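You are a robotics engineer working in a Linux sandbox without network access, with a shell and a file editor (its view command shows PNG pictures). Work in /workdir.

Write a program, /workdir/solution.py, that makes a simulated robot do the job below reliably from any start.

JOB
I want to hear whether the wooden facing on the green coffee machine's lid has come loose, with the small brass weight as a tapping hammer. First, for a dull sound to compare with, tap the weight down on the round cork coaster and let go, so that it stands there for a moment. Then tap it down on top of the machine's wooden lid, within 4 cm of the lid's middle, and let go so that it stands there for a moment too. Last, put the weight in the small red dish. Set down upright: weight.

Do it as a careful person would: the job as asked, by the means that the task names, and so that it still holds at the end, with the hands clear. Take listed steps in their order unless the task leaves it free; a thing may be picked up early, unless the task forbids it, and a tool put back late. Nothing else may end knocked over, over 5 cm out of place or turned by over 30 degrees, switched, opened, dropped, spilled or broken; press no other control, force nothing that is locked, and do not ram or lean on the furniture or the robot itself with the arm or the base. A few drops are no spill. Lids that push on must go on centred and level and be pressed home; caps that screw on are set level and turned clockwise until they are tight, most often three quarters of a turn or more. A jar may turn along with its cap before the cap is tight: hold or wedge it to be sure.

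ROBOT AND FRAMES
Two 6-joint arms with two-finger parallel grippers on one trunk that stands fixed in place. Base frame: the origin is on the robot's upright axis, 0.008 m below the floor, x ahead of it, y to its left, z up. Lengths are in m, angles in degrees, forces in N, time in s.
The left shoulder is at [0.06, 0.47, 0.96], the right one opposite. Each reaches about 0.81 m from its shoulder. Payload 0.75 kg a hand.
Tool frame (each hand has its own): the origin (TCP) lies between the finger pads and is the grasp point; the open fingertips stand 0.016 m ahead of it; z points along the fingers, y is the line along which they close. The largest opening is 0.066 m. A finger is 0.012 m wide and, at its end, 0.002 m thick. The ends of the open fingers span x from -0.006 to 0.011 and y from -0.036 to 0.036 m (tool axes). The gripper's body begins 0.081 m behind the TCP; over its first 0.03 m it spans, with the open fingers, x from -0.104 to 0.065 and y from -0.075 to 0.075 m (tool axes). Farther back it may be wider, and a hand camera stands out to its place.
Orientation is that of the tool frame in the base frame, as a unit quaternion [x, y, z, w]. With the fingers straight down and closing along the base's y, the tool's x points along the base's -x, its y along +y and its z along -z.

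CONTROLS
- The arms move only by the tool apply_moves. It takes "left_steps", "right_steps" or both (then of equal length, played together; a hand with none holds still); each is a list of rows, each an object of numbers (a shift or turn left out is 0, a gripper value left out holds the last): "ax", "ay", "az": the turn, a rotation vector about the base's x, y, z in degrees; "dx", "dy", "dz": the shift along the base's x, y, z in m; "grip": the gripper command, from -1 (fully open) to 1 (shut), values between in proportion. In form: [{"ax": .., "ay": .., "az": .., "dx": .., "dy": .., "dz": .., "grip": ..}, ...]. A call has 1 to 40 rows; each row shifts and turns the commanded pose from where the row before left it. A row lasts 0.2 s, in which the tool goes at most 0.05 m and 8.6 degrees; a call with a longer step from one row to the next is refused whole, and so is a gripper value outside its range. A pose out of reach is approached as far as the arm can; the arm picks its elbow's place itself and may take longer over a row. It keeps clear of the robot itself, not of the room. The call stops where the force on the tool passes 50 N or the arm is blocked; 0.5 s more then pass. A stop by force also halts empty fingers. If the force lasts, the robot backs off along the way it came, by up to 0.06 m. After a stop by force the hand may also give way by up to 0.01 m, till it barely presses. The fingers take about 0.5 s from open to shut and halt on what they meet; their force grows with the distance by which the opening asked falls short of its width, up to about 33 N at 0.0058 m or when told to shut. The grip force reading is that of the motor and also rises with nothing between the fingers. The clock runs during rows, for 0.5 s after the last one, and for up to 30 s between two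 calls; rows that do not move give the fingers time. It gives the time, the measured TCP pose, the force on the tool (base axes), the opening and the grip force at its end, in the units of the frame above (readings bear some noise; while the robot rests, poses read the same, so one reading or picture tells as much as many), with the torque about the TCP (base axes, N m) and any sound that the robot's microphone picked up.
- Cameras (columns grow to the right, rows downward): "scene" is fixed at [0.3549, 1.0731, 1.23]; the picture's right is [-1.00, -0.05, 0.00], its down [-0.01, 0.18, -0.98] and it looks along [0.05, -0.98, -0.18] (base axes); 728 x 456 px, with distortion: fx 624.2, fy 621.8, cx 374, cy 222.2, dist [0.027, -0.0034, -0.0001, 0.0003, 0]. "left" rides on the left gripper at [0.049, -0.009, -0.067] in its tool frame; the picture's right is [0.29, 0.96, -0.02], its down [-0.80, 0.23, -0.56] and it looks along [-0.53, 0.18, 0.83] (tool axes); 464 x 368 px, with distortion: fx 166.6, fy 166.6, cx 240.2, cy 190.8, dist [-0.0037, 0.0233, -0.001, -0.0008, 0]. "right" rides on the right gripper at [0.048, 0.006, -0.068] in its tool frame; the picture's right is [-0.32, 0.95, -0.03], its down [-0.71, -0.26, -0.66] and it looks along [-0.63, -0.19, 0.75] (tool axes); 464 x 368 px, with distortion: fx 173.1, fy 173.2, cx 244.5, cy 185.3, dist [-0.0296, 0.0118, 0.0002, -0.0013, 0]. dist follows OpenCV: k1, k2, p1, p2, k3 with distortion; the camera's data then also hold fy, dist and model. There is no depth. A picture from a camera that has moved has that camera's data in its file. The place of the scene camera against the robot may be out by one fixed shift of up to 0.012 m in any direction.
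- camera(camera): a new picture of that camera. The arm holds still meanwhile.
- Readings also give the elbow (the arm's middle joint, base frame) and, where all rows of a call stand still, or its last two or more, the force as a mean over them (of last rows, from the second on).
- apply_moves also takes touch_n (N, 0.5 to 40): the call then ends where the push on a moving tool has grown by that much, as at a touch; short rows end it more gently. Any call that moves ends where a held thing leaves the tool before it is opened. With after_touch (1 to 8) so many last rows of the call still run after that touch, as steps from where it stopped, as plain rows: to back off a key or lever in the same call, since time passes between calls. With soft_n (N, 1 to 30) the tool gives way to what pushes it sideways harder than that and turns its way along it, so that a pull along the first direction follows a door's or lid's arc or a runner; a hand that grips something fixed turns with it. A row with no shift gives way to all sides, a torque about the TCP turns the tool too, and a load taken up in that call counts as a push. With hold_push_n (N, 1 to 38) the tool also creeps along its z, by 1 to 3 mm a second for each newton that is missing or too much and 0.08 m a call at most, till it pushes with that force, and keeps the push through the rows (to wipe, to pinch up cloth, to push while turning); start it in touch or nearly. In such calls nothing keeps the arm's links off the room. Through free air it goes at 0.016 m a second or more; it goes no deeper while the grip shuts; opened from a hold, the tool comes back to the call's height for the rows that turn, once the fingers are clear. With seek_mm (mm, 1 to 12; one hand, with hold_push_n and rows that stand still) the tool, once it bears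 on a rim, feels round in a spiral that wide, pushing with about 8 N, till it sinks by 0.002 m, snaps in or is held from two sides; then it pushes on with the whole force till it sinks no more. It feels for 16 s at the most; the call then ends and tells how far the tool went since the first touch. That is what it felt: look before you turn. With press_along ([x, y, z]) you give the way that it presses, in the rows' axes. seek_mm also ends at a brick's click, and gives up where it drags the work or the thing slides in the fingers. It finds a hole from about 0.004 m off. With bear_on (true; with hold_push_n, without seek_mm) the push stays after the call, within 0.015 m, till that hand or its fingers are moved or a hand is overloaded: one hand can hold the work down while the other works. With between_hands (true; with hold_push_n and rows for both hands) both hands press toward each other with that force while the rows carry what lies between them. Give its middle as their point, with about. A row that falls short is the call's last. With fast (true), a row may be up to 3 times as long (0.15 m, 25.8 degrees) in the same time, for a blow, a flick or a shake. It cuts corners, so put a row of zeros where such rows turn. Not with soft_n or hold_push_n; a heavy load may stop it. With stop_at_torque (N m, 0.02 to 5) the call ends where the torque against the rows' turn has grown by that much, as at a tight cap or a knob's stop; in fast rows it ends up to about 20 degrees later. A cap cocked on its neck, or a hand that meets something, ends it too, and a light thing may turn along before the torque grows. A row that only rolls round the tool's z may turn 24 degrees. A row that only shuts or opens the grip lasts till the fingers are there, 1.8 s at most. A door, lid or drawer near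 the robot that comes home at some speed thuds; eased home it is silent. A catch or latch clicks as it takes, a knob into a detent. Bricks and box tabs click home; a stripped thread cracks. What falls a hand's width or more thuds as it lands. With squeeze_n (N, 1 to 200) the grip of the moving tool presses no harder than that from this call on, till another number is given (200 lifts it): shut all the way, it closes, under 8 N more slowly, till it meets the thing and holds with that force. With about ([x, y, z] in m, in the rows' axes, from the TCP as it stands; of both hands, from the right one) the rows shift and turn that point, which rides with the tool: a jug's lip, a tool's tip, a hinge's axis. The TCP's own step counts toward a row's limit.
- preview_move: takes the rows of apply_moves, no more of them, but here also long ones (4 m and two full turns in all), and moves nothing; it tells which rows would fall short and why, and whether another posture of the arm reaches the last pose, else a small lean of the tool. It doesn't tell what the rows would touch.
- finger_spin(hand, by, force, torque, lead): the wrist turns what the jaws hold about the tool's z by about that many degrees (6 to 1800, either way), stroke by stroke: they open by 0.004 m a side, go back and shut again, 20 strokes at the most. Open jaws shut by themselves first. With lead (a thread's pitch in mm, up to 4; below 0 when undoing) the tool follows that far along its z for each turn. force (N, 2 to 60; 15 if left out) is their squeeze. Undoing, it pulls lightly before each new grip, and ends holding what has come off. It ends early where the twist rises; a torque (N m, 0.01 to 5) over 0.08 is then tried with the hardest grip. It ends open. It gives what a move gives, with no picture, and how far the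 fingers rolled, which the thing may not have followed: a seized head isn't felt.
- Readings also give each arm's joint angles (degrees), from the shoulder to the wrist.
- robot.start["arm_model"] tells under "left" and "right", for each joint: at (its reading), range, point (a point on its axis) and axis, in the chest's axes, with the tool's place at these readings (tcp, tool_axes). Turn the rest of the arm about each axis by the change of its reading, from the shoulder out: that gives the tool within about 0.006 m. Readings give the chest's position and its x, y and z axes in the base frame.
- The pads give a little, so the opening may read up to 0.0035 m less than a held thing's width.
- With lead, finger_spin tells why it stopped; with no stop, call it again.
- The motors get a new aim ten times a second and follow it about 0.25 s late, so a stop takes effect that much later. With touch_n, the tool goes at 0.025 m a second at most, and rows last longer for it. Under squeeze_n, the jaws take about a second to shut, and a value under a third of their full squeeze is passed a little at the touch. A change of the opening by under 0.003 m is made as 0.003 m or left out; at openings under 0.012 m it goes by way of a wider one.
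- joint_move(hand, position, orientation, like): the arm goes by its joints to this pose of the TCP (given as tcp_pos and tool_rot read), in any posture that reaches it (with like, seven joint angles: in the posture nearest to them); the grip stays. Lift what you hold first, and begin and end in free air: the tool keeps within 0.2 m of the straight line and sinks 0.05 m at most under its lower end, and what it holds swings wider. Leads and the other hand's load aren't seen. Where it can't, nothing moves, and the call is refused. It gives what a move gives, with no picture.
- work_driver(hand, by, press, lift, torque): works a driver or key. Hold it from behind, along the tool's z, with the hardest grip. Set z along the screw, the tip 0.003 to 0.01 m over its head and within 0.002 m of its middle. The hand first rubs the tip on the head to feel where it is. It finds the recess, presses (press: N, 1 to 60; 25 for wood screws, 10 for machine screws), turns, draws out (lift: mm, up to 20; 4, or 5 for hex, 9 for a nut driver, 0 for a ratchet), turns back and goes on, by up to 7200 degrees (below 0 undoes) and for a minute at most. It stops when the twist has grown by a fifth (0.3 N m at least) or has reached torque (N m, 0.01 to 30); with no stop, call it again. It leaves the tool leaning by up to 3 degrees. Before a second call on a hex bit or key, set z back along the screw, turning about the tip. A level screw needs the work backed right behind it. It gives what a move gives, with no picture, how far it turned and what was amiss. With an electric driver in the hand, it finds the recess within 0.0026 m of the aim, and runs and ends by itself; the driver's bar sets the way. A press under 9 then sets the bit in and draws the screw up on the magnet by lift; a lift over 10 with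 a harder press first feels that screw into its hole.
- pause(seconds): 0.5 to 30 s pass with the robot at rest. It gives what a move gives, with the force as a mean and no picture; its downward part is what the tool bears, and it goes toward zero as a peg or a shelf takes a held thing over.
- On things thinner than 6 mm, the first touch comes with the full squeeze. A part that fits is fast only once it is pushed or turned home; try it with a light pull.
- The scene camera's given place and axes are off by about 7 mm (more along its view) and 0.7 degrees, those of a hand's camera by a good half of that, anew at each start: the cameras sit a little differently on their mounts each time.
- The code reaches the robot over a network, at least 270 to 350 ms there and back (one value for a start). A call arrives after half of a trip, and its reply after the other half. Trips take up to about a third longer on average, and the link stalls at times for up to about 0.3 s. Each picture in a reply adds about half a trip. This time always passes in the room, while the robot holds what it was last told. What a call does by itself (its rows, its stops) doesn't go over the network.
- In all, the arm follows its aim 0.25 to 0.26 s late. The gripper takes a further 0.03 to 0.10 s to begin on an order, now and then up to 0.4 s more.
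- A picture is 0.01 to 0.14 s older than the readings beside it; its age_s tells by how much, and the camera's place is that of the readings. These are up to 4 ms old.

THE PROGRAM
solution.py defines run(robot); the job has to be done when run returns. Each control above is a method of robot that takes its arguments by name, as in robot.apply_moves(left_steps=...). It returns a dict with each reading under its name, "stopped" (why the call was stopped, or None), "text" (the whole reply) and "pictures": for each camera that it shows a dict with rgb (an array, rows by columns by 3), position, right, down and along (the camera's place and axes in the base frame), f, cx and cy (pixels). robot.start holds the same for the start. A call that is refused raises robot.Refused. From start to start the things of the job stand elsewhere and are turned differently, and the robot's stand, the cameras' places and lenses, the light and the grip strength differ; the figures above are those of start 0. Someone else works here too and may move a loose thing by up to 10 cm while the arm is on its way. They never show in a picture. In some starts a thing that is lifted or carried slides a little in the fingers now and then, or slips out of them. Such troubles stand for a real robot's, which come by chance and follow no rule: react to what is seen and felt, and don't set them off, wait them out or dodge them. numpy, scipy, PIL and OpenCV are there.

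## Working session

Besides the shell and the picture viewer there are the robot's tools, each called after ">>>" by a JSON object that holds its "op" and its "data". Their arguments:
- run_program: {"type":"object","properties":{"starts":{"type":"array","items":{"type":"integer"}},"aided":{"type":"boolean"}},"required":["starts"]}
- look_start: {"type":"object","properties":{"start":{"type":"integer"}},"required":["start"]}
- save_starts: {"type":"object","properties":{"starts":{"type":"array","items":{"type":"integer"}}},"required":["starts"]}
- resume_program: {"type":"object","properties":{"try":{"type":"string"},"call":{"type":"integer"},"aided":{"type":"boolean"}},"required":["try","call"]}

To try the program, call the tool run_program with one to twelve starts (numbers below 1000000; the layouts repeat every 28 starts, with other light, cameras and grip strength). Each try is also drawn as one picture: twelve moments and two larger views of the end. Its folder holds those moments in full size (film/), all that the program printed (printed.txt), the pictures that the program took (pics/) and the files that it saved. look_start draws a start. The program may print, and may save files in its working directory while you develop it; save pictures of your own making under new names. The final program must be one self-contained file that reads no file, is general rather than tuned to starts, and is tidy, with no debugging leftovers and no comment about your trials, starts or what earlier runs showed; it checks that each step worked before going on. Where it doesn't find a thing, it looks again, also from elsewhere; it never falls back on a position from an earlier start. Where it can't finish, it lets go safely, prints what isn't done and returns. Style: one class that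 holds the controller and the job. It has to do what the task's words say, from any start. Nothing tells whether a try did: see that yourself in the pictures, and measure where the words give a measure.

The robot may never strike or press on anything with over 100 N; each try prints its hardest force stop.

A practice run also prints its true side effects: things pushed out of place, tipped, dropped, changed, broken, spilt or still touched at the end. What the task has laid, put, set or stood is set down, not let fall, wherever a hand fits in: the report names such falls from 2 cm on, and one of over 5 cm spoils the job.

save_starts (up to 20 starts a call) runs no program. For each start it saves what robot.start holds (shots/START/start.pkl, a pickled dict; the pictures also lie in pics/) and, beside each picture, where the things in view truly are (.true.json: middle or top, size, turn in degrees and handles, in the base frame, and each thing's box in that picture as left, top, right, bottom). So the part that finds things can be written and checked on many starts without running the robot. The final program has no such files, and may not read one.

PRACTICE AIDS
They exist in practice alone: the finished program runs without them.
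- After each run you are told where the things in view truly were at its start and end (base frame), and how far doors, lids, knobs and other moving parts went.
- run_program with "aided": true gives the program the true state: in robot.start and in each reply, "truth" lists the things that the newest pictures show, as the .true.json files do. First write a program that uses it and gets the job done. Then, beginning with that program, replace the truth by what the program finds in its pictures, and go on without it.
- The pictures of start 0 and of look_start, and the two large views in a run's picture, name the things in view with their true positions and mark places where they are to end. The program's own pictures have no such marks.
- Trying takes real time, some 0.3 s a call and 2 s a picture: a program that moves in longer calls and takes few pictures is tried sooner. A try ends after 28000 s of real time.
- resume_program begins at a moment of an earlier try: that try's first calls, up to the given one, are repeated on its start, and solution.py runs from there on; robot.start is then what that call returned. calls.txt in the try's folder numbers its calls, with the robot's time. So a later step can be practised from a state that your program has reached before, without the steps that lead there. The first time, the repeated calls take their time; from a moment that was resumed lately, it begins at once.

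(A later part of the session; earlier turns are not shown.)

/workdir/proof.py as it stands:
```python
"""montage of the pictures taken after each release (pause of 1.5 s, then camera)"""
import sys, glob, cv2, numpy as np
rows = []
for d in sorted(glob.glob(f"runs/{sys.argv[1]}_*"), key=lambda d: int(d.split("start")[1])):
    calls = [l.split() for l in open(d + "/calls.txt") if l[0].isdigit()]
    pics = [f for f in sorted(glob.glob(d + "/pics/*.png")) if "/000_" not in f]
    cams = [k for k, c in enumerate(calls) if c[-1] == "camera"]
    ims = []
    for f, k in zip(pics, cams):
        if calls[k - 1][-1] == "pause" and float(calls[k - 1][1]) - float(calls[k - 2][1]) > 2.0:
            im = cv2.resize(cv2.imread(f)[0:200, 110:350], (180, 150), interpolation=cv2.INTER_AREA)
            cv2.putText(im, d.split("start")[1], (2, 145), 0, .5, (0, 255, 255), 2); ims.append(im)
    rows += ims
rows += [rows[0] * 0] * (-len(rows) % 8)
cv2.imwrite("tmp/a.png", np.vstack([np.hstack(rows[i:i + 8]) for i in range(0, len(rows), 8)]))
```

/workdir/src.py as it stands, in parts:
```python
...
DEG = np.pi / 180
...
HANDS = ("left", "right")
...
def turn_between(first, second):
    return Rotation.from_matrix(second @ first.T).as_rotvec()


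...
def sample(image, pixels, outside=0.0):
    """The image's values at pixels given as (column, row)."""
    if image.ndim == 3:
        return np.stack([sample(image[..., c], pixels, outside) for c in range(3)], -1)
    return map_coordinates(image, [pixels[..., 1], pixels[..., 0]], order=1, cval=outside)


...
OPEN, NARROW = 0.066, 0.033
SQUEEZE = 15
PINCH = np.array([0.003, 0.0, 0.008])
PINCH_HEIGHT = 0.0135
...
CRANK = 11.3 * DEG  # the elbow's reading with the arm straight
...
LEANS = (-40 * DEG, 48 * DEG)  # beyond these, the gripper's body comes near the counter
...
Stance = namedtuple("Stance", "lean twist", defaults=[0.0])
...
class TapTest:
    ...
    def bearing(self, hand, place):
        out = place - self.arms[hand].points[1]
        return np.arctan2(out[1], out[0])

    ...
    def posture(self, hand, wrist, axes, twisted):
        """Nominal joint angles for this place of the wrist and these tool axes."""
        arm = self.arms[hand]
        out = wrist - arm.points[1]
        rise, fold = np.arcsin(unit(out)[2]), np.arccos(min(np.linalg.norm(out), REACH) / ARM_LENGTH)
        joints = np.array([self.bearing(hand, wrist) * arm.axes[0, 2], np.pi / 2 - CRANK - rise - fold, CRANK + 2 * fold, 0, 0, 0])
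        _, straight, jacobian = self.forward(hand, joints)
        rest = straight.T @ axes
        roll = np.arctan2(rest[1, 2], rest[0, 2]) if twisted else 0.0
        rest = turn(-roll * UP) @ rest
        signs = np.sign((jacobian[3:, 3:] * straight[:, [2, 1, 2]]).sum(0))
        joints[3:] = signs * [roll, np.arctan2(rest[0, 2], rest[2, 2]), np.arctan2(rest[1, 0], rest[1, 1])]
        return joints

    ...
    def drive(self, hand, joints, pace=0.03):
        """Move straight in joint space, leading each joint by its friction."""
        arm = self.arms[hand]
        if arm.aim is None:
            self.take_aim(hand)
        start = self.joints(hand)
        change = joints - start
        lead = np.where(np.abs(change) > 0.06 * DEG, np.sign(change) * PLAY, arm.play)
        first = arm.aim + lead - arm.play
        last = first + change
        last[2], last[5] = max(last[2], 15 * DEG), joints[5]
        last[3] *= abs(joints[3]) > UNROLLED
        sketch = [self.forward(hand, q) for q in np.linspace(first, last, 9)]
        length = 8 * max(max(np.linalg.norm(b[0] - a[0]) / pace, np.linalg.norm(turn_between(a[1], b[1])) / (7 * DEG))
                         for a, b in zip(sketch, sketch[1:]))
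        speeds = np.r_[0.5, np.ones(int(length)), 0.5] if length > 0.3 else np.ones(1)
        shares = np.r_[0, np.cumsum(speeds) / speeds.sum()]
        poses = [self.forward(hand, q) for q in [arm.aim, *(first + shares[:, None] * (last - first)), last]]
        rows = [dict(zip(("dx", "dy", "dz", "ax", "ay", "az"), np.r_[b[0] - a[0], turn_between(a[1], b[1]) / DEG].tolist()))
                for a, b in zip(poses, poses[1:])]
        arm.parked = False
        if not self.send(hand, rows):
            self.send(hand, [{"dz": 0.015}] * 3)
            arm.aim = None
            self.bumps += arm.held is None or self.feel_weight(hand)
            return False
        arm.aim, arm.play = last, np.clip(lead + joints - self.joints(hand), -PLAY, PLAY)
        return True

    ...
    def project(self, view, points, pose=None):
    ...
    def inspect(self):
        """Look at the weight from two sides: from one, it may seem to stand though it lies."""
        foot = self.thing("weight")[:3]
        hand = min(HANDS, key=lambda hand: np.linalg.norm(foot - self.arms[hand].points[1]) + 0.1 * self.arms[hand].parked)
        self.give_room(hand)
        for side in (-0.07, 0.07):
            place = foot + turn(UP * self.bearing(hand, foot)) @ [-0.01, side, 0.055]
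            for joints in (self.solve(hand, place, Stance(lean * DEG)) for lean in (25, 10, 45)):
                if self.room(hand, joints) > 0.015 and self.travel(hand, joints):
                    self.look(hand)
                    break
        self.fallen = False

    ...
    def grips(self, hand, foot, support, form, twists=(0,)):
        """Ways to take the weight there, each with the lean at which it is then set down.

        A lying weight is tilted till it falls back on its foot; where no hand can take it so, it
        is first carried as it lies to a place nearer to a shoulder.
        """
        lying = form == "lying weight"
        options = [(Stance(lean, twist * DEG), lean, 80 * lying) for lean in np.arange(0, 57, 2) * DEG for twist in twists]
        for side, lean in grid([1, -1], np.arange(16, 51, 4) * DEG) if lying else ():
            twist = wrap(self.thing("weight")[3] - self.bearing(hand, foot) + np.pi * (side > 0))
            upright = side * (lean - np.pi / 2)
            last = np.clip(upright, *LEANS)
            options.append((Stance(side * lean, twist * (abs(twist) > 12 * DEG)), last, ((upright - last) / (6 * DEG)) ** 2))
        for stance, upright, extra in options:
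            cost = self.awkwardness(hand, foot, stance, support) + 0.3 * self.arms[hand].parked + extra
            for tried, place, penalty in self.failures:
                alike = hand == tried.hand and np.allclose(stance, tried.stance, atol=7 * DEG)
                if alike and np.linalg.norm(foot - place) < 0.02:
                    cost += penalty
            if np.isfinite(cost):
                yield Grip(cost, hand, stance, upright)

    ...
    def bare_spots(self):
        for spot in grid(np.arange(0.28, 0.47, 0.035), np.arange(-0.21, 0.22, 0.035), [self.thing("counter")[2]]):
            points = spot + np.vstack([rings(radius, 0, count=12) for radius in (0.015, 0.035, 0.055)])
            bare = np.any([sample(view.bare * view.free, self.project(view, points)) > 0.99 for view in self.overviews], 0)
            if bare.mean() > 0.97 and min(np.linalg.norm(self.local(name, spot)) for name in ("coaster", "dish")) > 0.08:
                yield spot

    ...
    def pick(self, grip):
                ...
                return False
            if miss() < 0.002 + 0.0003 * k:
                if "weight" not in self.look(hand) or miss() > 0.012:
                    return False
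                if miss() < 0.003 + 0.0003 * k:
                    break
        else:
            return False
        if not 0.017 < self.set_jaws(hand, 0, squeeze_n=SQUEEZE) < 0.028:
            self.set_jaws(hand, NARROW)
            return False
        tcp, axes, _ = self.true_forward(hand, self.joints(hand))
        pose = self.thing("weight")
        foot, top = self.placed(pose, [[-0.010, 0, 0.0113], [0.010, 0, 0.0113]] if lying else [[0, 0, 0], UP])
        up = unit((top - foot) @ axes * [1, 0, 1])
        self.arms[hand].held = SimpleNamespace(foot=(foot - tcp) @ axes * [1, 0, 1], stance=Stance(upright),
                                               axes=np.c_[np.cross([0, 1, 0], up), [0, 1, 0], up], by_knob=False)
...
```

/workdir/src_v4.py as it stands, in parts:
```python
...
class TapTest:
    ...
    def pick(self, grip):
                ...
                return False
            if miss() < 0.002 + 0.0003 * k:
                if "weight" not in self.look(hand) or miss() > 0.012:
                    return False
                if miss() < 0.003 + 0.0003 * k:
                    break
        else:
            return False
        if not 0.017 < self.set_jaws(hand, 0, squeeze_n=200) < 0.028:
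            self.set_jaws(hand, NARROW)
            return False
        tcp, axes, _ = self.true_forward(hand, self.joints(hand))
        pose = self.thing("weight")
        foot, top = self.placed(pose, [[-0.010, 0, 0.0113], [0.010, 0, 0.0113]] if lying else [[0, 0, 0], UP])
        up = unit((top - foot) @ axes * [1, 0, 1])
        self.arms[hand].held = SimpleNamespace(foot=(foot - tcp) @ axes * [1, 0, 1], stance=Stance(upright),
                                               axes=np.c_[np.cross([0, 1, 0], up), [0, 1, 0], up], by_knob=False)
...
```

```bash
cd /workdir && python3 proof.py 017 && python3 -c "
import cv2; print(cv2.imread('tmp/a.png').shape)"; cat build.py; cat slips.py; cat devtail.py
```

```text
(1050, 1440, 3)
import re
text = open("src.py").read()
text = text.replace("\n    def note(self, *facts):\n        pass\n", "")
text = re.sub(r"^ *self\.note\(.*\)\n", "", text, flags=re.M)
assert "note" not in text
compile(text, "solution.py", "exec")
open("solution.py", "w").write(text)
import sys, glob, pickle, numpy as np
np.set_printoptions(precision=3, suppress=True)
for f in sorted(sum([glob.glob(f"runs/{a}*/log.pkl") for a in sys.argv[1:]], [])):
    L = pickle.load(open(f, "rb"))
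    W = [next((t for t in r.get("truth", []) if t["name"] == "hundred gram weight"), None) for _, _, r in L]
    z0 = next((w for w in W if w), {"foot_top_z": [0]})["foot_top_z"][0]
    for k, (n, a, r) in enumerate(L):
        if "left the tool" in r["text"]:
            h = "left" if "left_steps" in a else "right"
            p0 = [x for _, _, x in L[:k] if h + "_tcp_pos" in x][-1][h + "_tcp_pos"]
            later = [w for w in W[k + 4:k + 14] if w]
            print(f.split("/")[1], k, h[0], "row", r["text"].split("stopped in row ")[1].split(" ")[0], "/", len(a[h + "_steps"]),
                  "from", np.array(p0) - [0, 0, z0], "at", np.array(r[h + "_tcp_pos"]) - [0, 0, z0], "w", r[h + "_width"],
                  "->", (np.array(later[-1]["centre"]) - [0, 0, z0], later[-1]["tilt"]) if later else "gone")

# ======================= development wrapper =======================
import pickle, traceback
np.set_printoptions(precision=1, suppress=True, linewidth=200)
TRUE = {"weight": "hundred gram weight", "coaster": "cork coaster", "dish": "garlic dish", "lid": "capsule lid"}
class Tap:
    def __init__(s, robot):
        s.r = robot; s.start = robot.start; s.Refused = robot.Refused; s.log = [("start", {}, robot.start)]; s.truth = {}; s.eat(robot.start)
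    def eat(s, r):
        s.truth.update({t["name"]: t for t in r.get("truth", [])})
    def __getattr__(s, name):
        def call(**k):
            r = getattr(s.r, name)(**k); s.log.append((name, k, r)); s.eat(r)
            ex = [l for l in r["text"].split("\n") if not l.startswith(("left_", "right_", "time_s", "chest", "taken", "stops so far", "left joints allow", "right joints allow"))]
            if ex: OUT.append(f"#{len(s.log)-1} {name} t={r.get('time_s')} !! {ex}")
            return r
        return call
OUT = []
class Dev(TapTest):
    drawn = []
    snaps = {}
    def study(s, view, names=THINGS):
        import copy
        s.snaps[len(s.snaps)] = dict(k=view.k, camera=view.camera, state=s.state.copy(), cov=np.array(s.cov), known=set(s.known), support=s.support, form=s.form, white=dict(s.white), held={h: a.held and SimpleNamespace(**{k: tuple(v) if k == "stance" else copy.deepcopy(v) for k, v in vars(a.held).items()}) for h, a in s.arms.items()})
        return TapTest.study(s, view, names)
    def make_view(s, camera, picture):
        v = TapTest.make_view(s, camera, picture); v.k = len(s.robot.log) - 1; return v
    def say(s, *a): OUT.append(f"#{len(s.robot.log)-1} " + " ".join(str(x) for x in a))
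    def err(s, name):
        t = s.robot.truth.get(TRUE[name]); p = s.thing(name)
        if not t: return (p[:3] * 1e3).round(0)
        return (p[:3] + [0, 0, .229 * p[4]] - t["centre"] if name == "lid" else p[:3] - np.r_[t["centre"][:2], t["foot_top_z"][0]]) * 1e3
    def note(s, what, *f):
        w = s.robot.truth.get(TRUE["weight"]); wt = w and (w["centre"], w["foot_top_z"][0], w["tilt"], *([w.get("yaw")] if w["tilt"] > 30 else [])) or ""
        if what == "view":
            s.im = cv2.resize(np.uint8(np.clip(f[0].rgb[..., ::-1] * (0.75 + 0.25 * f[0].free[..., None]), 0, 255)), None, fx=2, fy=2); s.line = []
        elif what == "search": s.line += [f"{f[0][0]}:{f[1]:.2f}"] * bool(f[1] > .14)
        elif what == "fit":
            name, view, pixels, moved, surprise, left, state = f
            s.line.append(f"({'M' if moved else ''}n{len(left)} s{surprise:.0f} r{np.median(np.abs(left)):.1f} e{state[s.at['edge']][0]:.1f})")
            for p in pixels: cv2.circle(s.im, tuple(int(v) for v in p * 2 + 1), 1, (255, 0, 255) if name == "weight" else (255, 255, 0), -1)
        elif what == "studied":
            h = f[0].camera; hs = ""
            if h in HANDS and s.arms[h].held is not None and w:
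                t, R, _ = s.true_forward(h, s.joints(h)); H = s.arms[h].held
                hs = f"held{((np.array(w['centre']) - t) @ R - H.foot - .0155 * H.axes[:, 2]) @ H.axes * 1e3} tilt{w['tilt']} w{s.reply[h + '_width']}"
            s.say(h, " ".join(s.line), hs, "|", " ".join(f"{n[0]}{s.err(n)}" for n in sorted(f[1])))
            cv2.putText(s.im, f"#{f[0].k} {f[0].camera} {sorted(f[1])}", (5, 25), 0, .9, (0, 255, 255), 2)
            s.drawn.append((f[0].k, s.im))
        elif what in ("down", "pinch"): s.say(what, f[1] * 1e3, "F", s.reply[f[0] + "_wrist_force"], s.reply[f[0] + "_width"], wt)
        elif what == "form": s.line.append("<%+.2f %d>" % (s.votes[0] - s.votes[1:].max(), 10 * s.votes[1:].argmax()))
        elif what == "plan": s.say("PLAN", f[0], f[1].hand, "cost %.1f" % f[1].cost, np.r_[f[1].stance or [], f[1].upright] / DEG, s.support, s.form, s.seat(f[0]) * 1e3, "t", s.reply["time_s"], "k %.3f" % s.thing("weight")[4], wt)
        else: s.say(what, *f, wt)
def run(robot):
    tap = Tap(robot); OUT.clear(); Dev.drawn = []; Dev.snaps = {}
    try: Dev(tap).run()
    except Exception: OUT.append(traceback.format_exc()); print(OUT[-1][-600:])
    if "replay" in robot.start: return
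    open("notes.txt", "w").write("\n".join(OUT) + "\n"); pickle.dump(tap.log, open("log.pkl", "wb"))
    pickle.dump([(k, cv2.imencode(".jpg", im)[1]) for k, im in Dev.drawn], open("drawn.pkl", "wb"))
    pickle.dump(Dev.snaps, open("snaps.pkl", "wb"))
```

View /workdir/tmp/a.png

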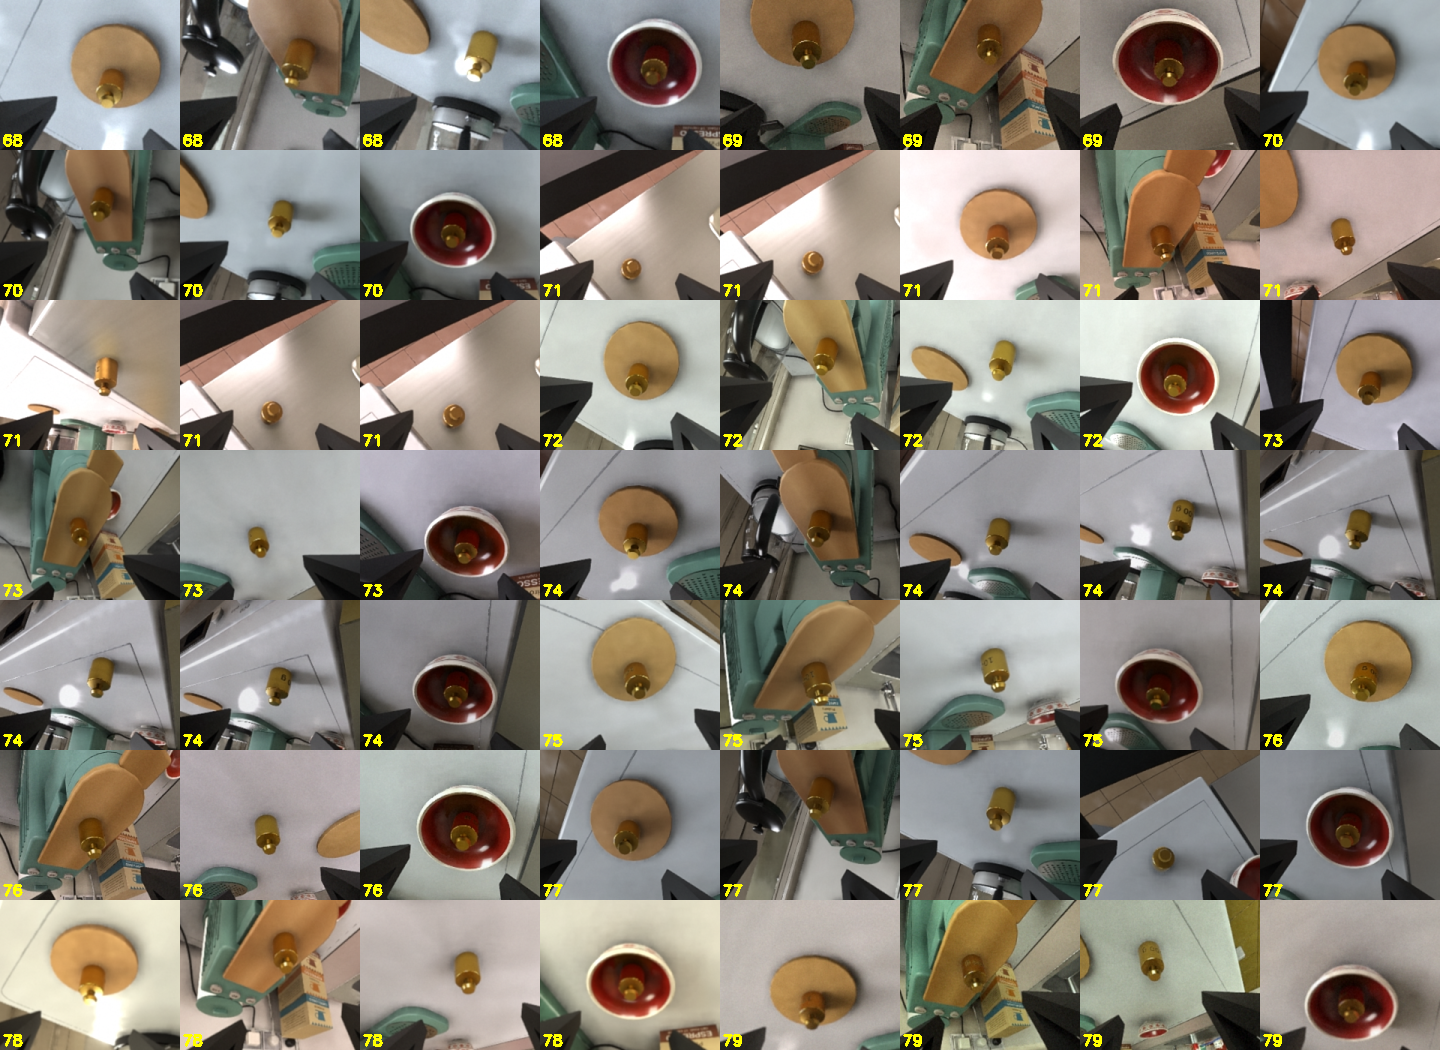

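```bash
cd /workdir && python3 slips.py 014 015 016 2>&1 | tail -30; cat runs/017_start71/printed.txt; ls runs/017_start71; cat runs/017_start68/printed.txt
```

```text
014_start64 43 r row 7 / 7 from [0.351 0.021 0.106] at [0.259 0.044 0.113] w 0.0 -> (array([0.234, 0.049, 0.017]), 91)
015_start40 38 l row 6 / 8 from [0.333 0.146 0.017] at [0.334 0.146 0.073] w 0.0 -> (array([0.329, 0.154, 0.016]), 0)
015_start41 49 r row 8 / 9 from [0.459 0.063 0.071] at [ 0.396 -0.02   0.119] w 0.0 -> (array([ 0.454, -0.088,  0.011]), 90)
015_start41 176 r row 8 / 8 from [ 0.379 -0.214  0.026] at [ 0.379 -0.215  0.094] w 0.0 -> (array([ 0.321, -0.231,  0.017]), 91)
015_start41 287 r row 10 / 13 from [ 0.535 -0.125  0.331] at [0.365 0.032 0.328] w 0.0 -> (array([0.674, 0.083, 0.011]), 90)
015_start42 73 l row 7 / 8 from [ 0.314 -0.088  0.028] at [ 0.314 -0.086  0.089] w 0.0 -> (array([ 0.31 , -0.08 ,  0.021]), 0)
015_start45 74 r row 6 / 8 from [ 0.285 -0.132  0.03 ] at [ 0.286 -0.133  0.089] w 0.0 -> (array([ 0.284, -0.132,  0.021]), 0)
015_start49 112 l row 10 / 12 from [0.562 0.042 0.318] at [ 0.35  -0.066  0.329] w 0.0 -> (array([-0.308, -0.841, -0.803]), 90)
015_start58 150 l row 8 / 8 from [0.35  0.004 0.02 ] at [0.351 0.006 0.083] w 0.0 -> (array([0.338, 0.09 , 0.011]), 91)
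016_start42 145 l row 6 / 7 from [0.384 0.011 0.085] at [0.341 0.07  0.137] w 0.0 -> (array([0.398, 0.087, 0.011]), 91)
016_start45 141 l row 5 / 9 from [ 0.356 -0.065  0.071] at [ 0.329 -0.012  0.114] w 0.0 -> (array([0.289, 0.001, 0.011]), 90)
016_start50 39 l row 7 / 9 from [ 0.445 -0.003  0.018] at [0.433 0.012 0.07 ] w 0.0 -> (array([0.439, 0.001, 0.016]), 0)
016_start50 68 l row 5 / 5 from [0.436 0.009 0.073] at [0.437 0.009 0.109] w 0.0 -> (array([ 0.348, -0.055,  0.011]), 91)
016_start64 109 r row 8 / 8 from [ 0.502 -0.051  0.25 ] at [ 0.488 -0.062  0.321] w 0.0 -> (array([ 0.419, -0.162,  0.011]), 91)
The weight slipped out of the fingers.
The weight slipped out of the fingers.
Set down and let go: coaster.
Set down and let go: lid.
The weight slipped out of the fingers.
The weight slipped out of the fingers.
The weight slipped out of the fingers.
The weight slipped out of the fingers.
The weight slipped out of the fingers.
The weight slipped out of the fingers.
Not done: dish (the weight is not to be seen).
calls.txt
film
film.png
pics
printed.txt
solution.py
Set down and let go: coaster.
Set down and let go: lid.
Set down and let go: dish.
```

```bash
cd /workdir && cp src.py src_v6.py && python3 - <<'EOF'
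t = open("src.py").read()
def rep(a, b):
    global t
    assert t.count(a) == 1, (a, t.count(a))
    t = t.replace(a, b)
rep("SQUEEZE = 15\n", "")
rep("squeeze_n=SQUEEZE", "squeeze_n=200")
rep("""        joints = np.array([self.bearing(hand, wrist) * arm.axes[0, 2], np.pi / 2 - CRANK - rise - fold, CRANK + 2 * fold, 0, 0, 0])
""", """        swing = self.bearing(hand, wrist) * arm.axes[0, 2]
        joints = np.array([swing, np.pi / 2 - CRANK - rise - fold, CRANK + 2 * fold, 0, 0, 0])
""")
rep("""        rows = [dict(zip(("dx", "dy", "dz", "ax", "ay", "az"), np.r_[b[0] - a[0], turn_between(a[1], b[1]) / DEG].tolist()))
                for a, b in zip(poses, poses[1:])]
""", """        steps = [np.r_[b[0] - a[0], turn_between(a[1], b[1]) / DEG] for a, b in zip(poses, poses[1:])]
        rows = [dict(zip(("dx", "dy", "dz", "ax", "ay", "az"), step.tolist())) for step in steps]
""")
rep("""        hand = min(HANDS, key=lambda hand: np.linalg.norm(foot - self.arms[hand].points[1]) + 0.1 * self.arms[hand].parked)
""", """        effort = {hand: np.linalg.norm(foot - arm.points[1]) + 0.1 * arm.parked for hand, arm in self.arms.items()}
        hand = min(effort, key=effort.get)
""")
rep("""        options = [(Stance(lean, twist * DEG), lean, 80 * lying) for lean in np.arange(0, 57, 2) * DEG for twist in twists]
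""", """        options = [(Stance(lean, twist * DEG), lean, 80 * lying)
                   for lean in np.arange(0, 57, 2) * DEG for twist in twists]
""")
rep("""            last = np.clip(upright, *LEANS)
            options.append((Stance(side * lean, twist * (abs(twist) > 12 * DEG)), last, ((upright - last) / (6 * DEG)) ** 2))
""", """            stance, last = Stance(side * lean, twist * (abs(twist) > 12 * DEG)), np.clip(upright, *LEANS)
            options.append((stance, last, ((upright - last) / (6 * DEG)) ** 2))
""")
rep("""            bare = np.any([sample(view.bare * view.free, self.project(view, points)) > 0.99 for view in self.overviews], 0)
""", """            bare = np.any([sample(view.bare * view.free, self.project(view, points)) > 0.99
                           for view in self.overviews], 0)
""")
open("src.py", "w").write(t)
EOF
python3 build.py && awk '{ if (length($0) > 122) print FNR": "length($0) }' solution.py; md5sum solution.py; diff src_v4.py src.py | head -120
```

```text
1c0ba9b1174f75ccd86c36176c2af027  solution.py
263,264c263,264
<         shift = jacobian[:3]
<         return joints + shift.T @ np.linalg.solve(shift @ shift.T + 1e-3 * np.eye(3), self.reply[hand + "_tcp_pos"] - tcp)
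---
>         shift, error = jacobian[:3], self.reply[hand + "_tcp_pos"] - tcp
>         return joints + shift.T @ np.linalg.solve(shift @ shift.T + 1e-3 * np.eye(3), error)
283c283,284
<         joints = np.array([self.bearing(hand, wrist) * arm.axes[0, 2], np.pi / 2 - CRANK - rise - fold, CRANK + 2 * fold, 0, 0, 0])
---
>         swing = self.bearing(hand, wrist) * arm.axes[0, 2]
>         joints = np.array([swing, np.pi / 2 - CRANK - rise - fold, CRANK + 2 * fold, 0, 0, 0])
356,357c357,358
<         rows = [dict(zip(("dx", "dy", "dz", "ax", "ay", "az"), np.r_[b[0] - a[0], turn_between(a[1], b[1]) / DEG].tolist()))
<                 for a, b in zip(poses, poses[1:])]
---
>         steps = [np.r_[b[0] - a[0], turn_between(a[1], b[1]) / DEG] for a, b in zip(poses, poses[1:])]
>         rows = [dict(zip(("dx", "dy", "dz", "ax", "ay", "az"), step.tolist())) for step in steps]
389,394c390,413
<     def travel(self, hand, goal):
<         """Go to these joint angles: up first, down last, and drawn in where something is in the way."""
<         shoulder, start = self.arms[hand].points[1], self.joints(hand)
<         ends = [self.true_forward(hand, joints)[:2] for joints in (start, goal)]
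<         top = max(tcp[2] for tcp, _ in ends)
<         routes = []
---
>     def route(self, hand, start, goal, cut=0.0, radius=1.0, rise=0.0):
>         """Joint angles along a way that goes up first and down last, and the least room on it.
> 
>         Its corner over the lower end may be cut, and its top drawn in to a radius and raised.
>         """
>         shoulder, ends = self.arms[hand].points[1], [self.true_forward(hand, joints)[:2] for joints in (start, goal)]
>         top, way = max((tcp for tcp, _ in ends), key=lambda tcp: tcp[2]), [start]
>         for tcp, axes in ends:
>             out = unit((tcp - shoulder) * [1, 1, 0])
>             via = np.r_[(shoulder + out * min(radius, (tcp - shoulder) @ out))[:2], top[2] + rise]
>             if np.linalg.norm(via - tcp) > 0.03:
>                 stance = Stance(np.arctan2(axes[:, 2] @ out, -axes[2, 2]))
>                 way.append(self.solve(hand, via + cut * (top - via), stance, np.zeros(3)))
>         way.append(goal)
>         return way[1:], min(self.room(hand, q) for a, b in zip(way, way[1:]) for q in np.linspace(a, b, 15))
> 
>     def choose_route(self, hand, goal):
>         """The weight is carried high no farther than it must; ways are drawn in where room is short."""
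>         start, routes = self.joints(hand), []
>         for cut in (0.6, 0.45, 0.3) if self.arms[hand].held is not None else ():
>             way, least = self.route(hand, start, goal, cut=cut)
>             if least > 0.04:
>                 return way
>         wanted = min(0.04, self.room(hand, start) - 0.004, self.room(hand, goal) - 0.004)
396,406c415,416
<             route = [start]
<             for tcp, axes in ends:
<                 out = unit((tcp - shoulder) * [1, 1, 0])
<                 via = np.r_[(shoulder + out * min(radius, (tcp - shoulder) @ out))[:2], top + rise]
<                 if np.linalg.norm(via - tcp) > 0.03:
<                     stance = Stance(np.arctan2(axes[:, 2] @ out, -axes[2, 2]))
<                     route.append(self.solve(hand, via, stance, np.zeros(3)))
<             route.append(goal)
<             least = min(self.room(hand, q) for a, b in zip(route, route[1:]) for q in np.linspace(a, b, 15))
<             routes.append((least, route))
<             if least > min(0.04, self.room(hand, start) - 0.004, self.room(hand, goal) - 0.004):
---
>             routes.append(self.route(hand, start, goal, radius=radius, rise=rise))
>             if routes[-1][1] > wanted:
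407a418,420
>         return max(routes, key=lambda route: route[1])[0]
> 
>     def travel(self, hand, goal):
409c422
<         return all(self.drive(hand, joints, pace) for joints in max(routes, key=lambda r: r[0])[1][1:])
---
>         return all(self.drive(hand, joints, pace) for joints in self.choose_route(hand, goal))
627c640,641
<             points, ahead = (np.stack([np.interp(marks + d, run, c) for c in part[loop].T], -1) for d in (0, run[-1] / 500))
---
>             points, ahead = (np.stack([np.interp(marks + step, run, c) for c in part[loop].T], -1)
>                              for step in (0, run[-1] / 500))
649,650c663,664
<         excess = np.clip((tint(colours) - tint((inner + outer) / 2)[:, None]) / np.maximum(contrast, 0.05)[:, None], -0.3, 0.3)
<         last = np.cumsum(excess, 1).argmax(1)
---
>         excess = (tint(colours) - tint((inner + outer) / 2)[:, None]) / np.maximum(contrast, 0.05)[:, None]
>         last = np.cumsum(np.clip(excess, -0.3, 0.3), 1).argmax(1)
673c687
<         tolerance = max(1.2, 0.0011 * view.focal[0] / np.linalg.norm(found.pose[:3] - view.position))
---
>         tolerance = max(1.2, 0.0014 * view.focal[0] / np.linalg.norm(found.pose[:3] - view.position))
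761c775,776
<         hand = min(HANDS, key=lambda hand: np.linalg.norm(foot - self.arms[hand].points[1]) + 0.1 * self.arms[hand].parked)
---
>         effort = {hand: np.linalg.norm(foot - arm.points[1]) + 0.1 * arm.parked for hand, arm in self.arms.items()}
>         hand = min(effort, key=effort.get)
810c825,826
<         options = [(Stance(lean, twist * DEG), lean, 80 * lying) for lean in np.arange(0, 57, 2) * DEG for twist in twists]
---
>         options = [(Stance(lean, twist * DEG), lean, 80 * lying)
>                    for lean in np.arange(0, 57, 2) * DEG for twist in twists]
814,815c830,831
<             last = np.clip(upright, *LEANS)
<             options.append((Stance(side * lean, twist * (abs(twist) > 12 * DEG)), last, ((upright - last) / (6 * DEG)) ** 2))
---
>             stance, last = Stance(side * lean, twist * (abs(twist) > 12 * DEG)), np.clip(upright, *LEANS)
>             options.append((stance, last, ((upright - last) / (6 * DEG)) ** 2))
819c835,836
<                 if hand == tried.hand and np.linalg.norm(foot - place) < 0.02 and np.allclose(stance, tried.stance, atol=7 * DEG):
---
>                 alike = hand == tried.hand and np.allclose(stance, tried.stance, atol=7 * DEG)
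>                 if alike and np.linalg.norm(foot - place) < 0.02:
834c851,852
<             bare = np.any([sample(view.bare * view.free, self.project(view, points)) > 0.99 for view in self.overviews], 0)
---
>             bare = np.any([sample(view.bare * view.free, self.project(view, points)) > 0.99
>                            for view in self.overviews], 0)
837a856,860
>     def drawback(self, spot):
>         """What speaks against a spot for changing the grip: a long carry, the counter's edge, the dish."""
>         carry, to_dish = (np.hypot(*self.local(name, spot)[:2]) for name in ("weight", "dish"))
>         return 8 * carry + 1.5 * ramp(spot[0], 0.35, 0.28) + 4 * ramp(to_dish, 0.17, 0.08)
> 
847c870
```

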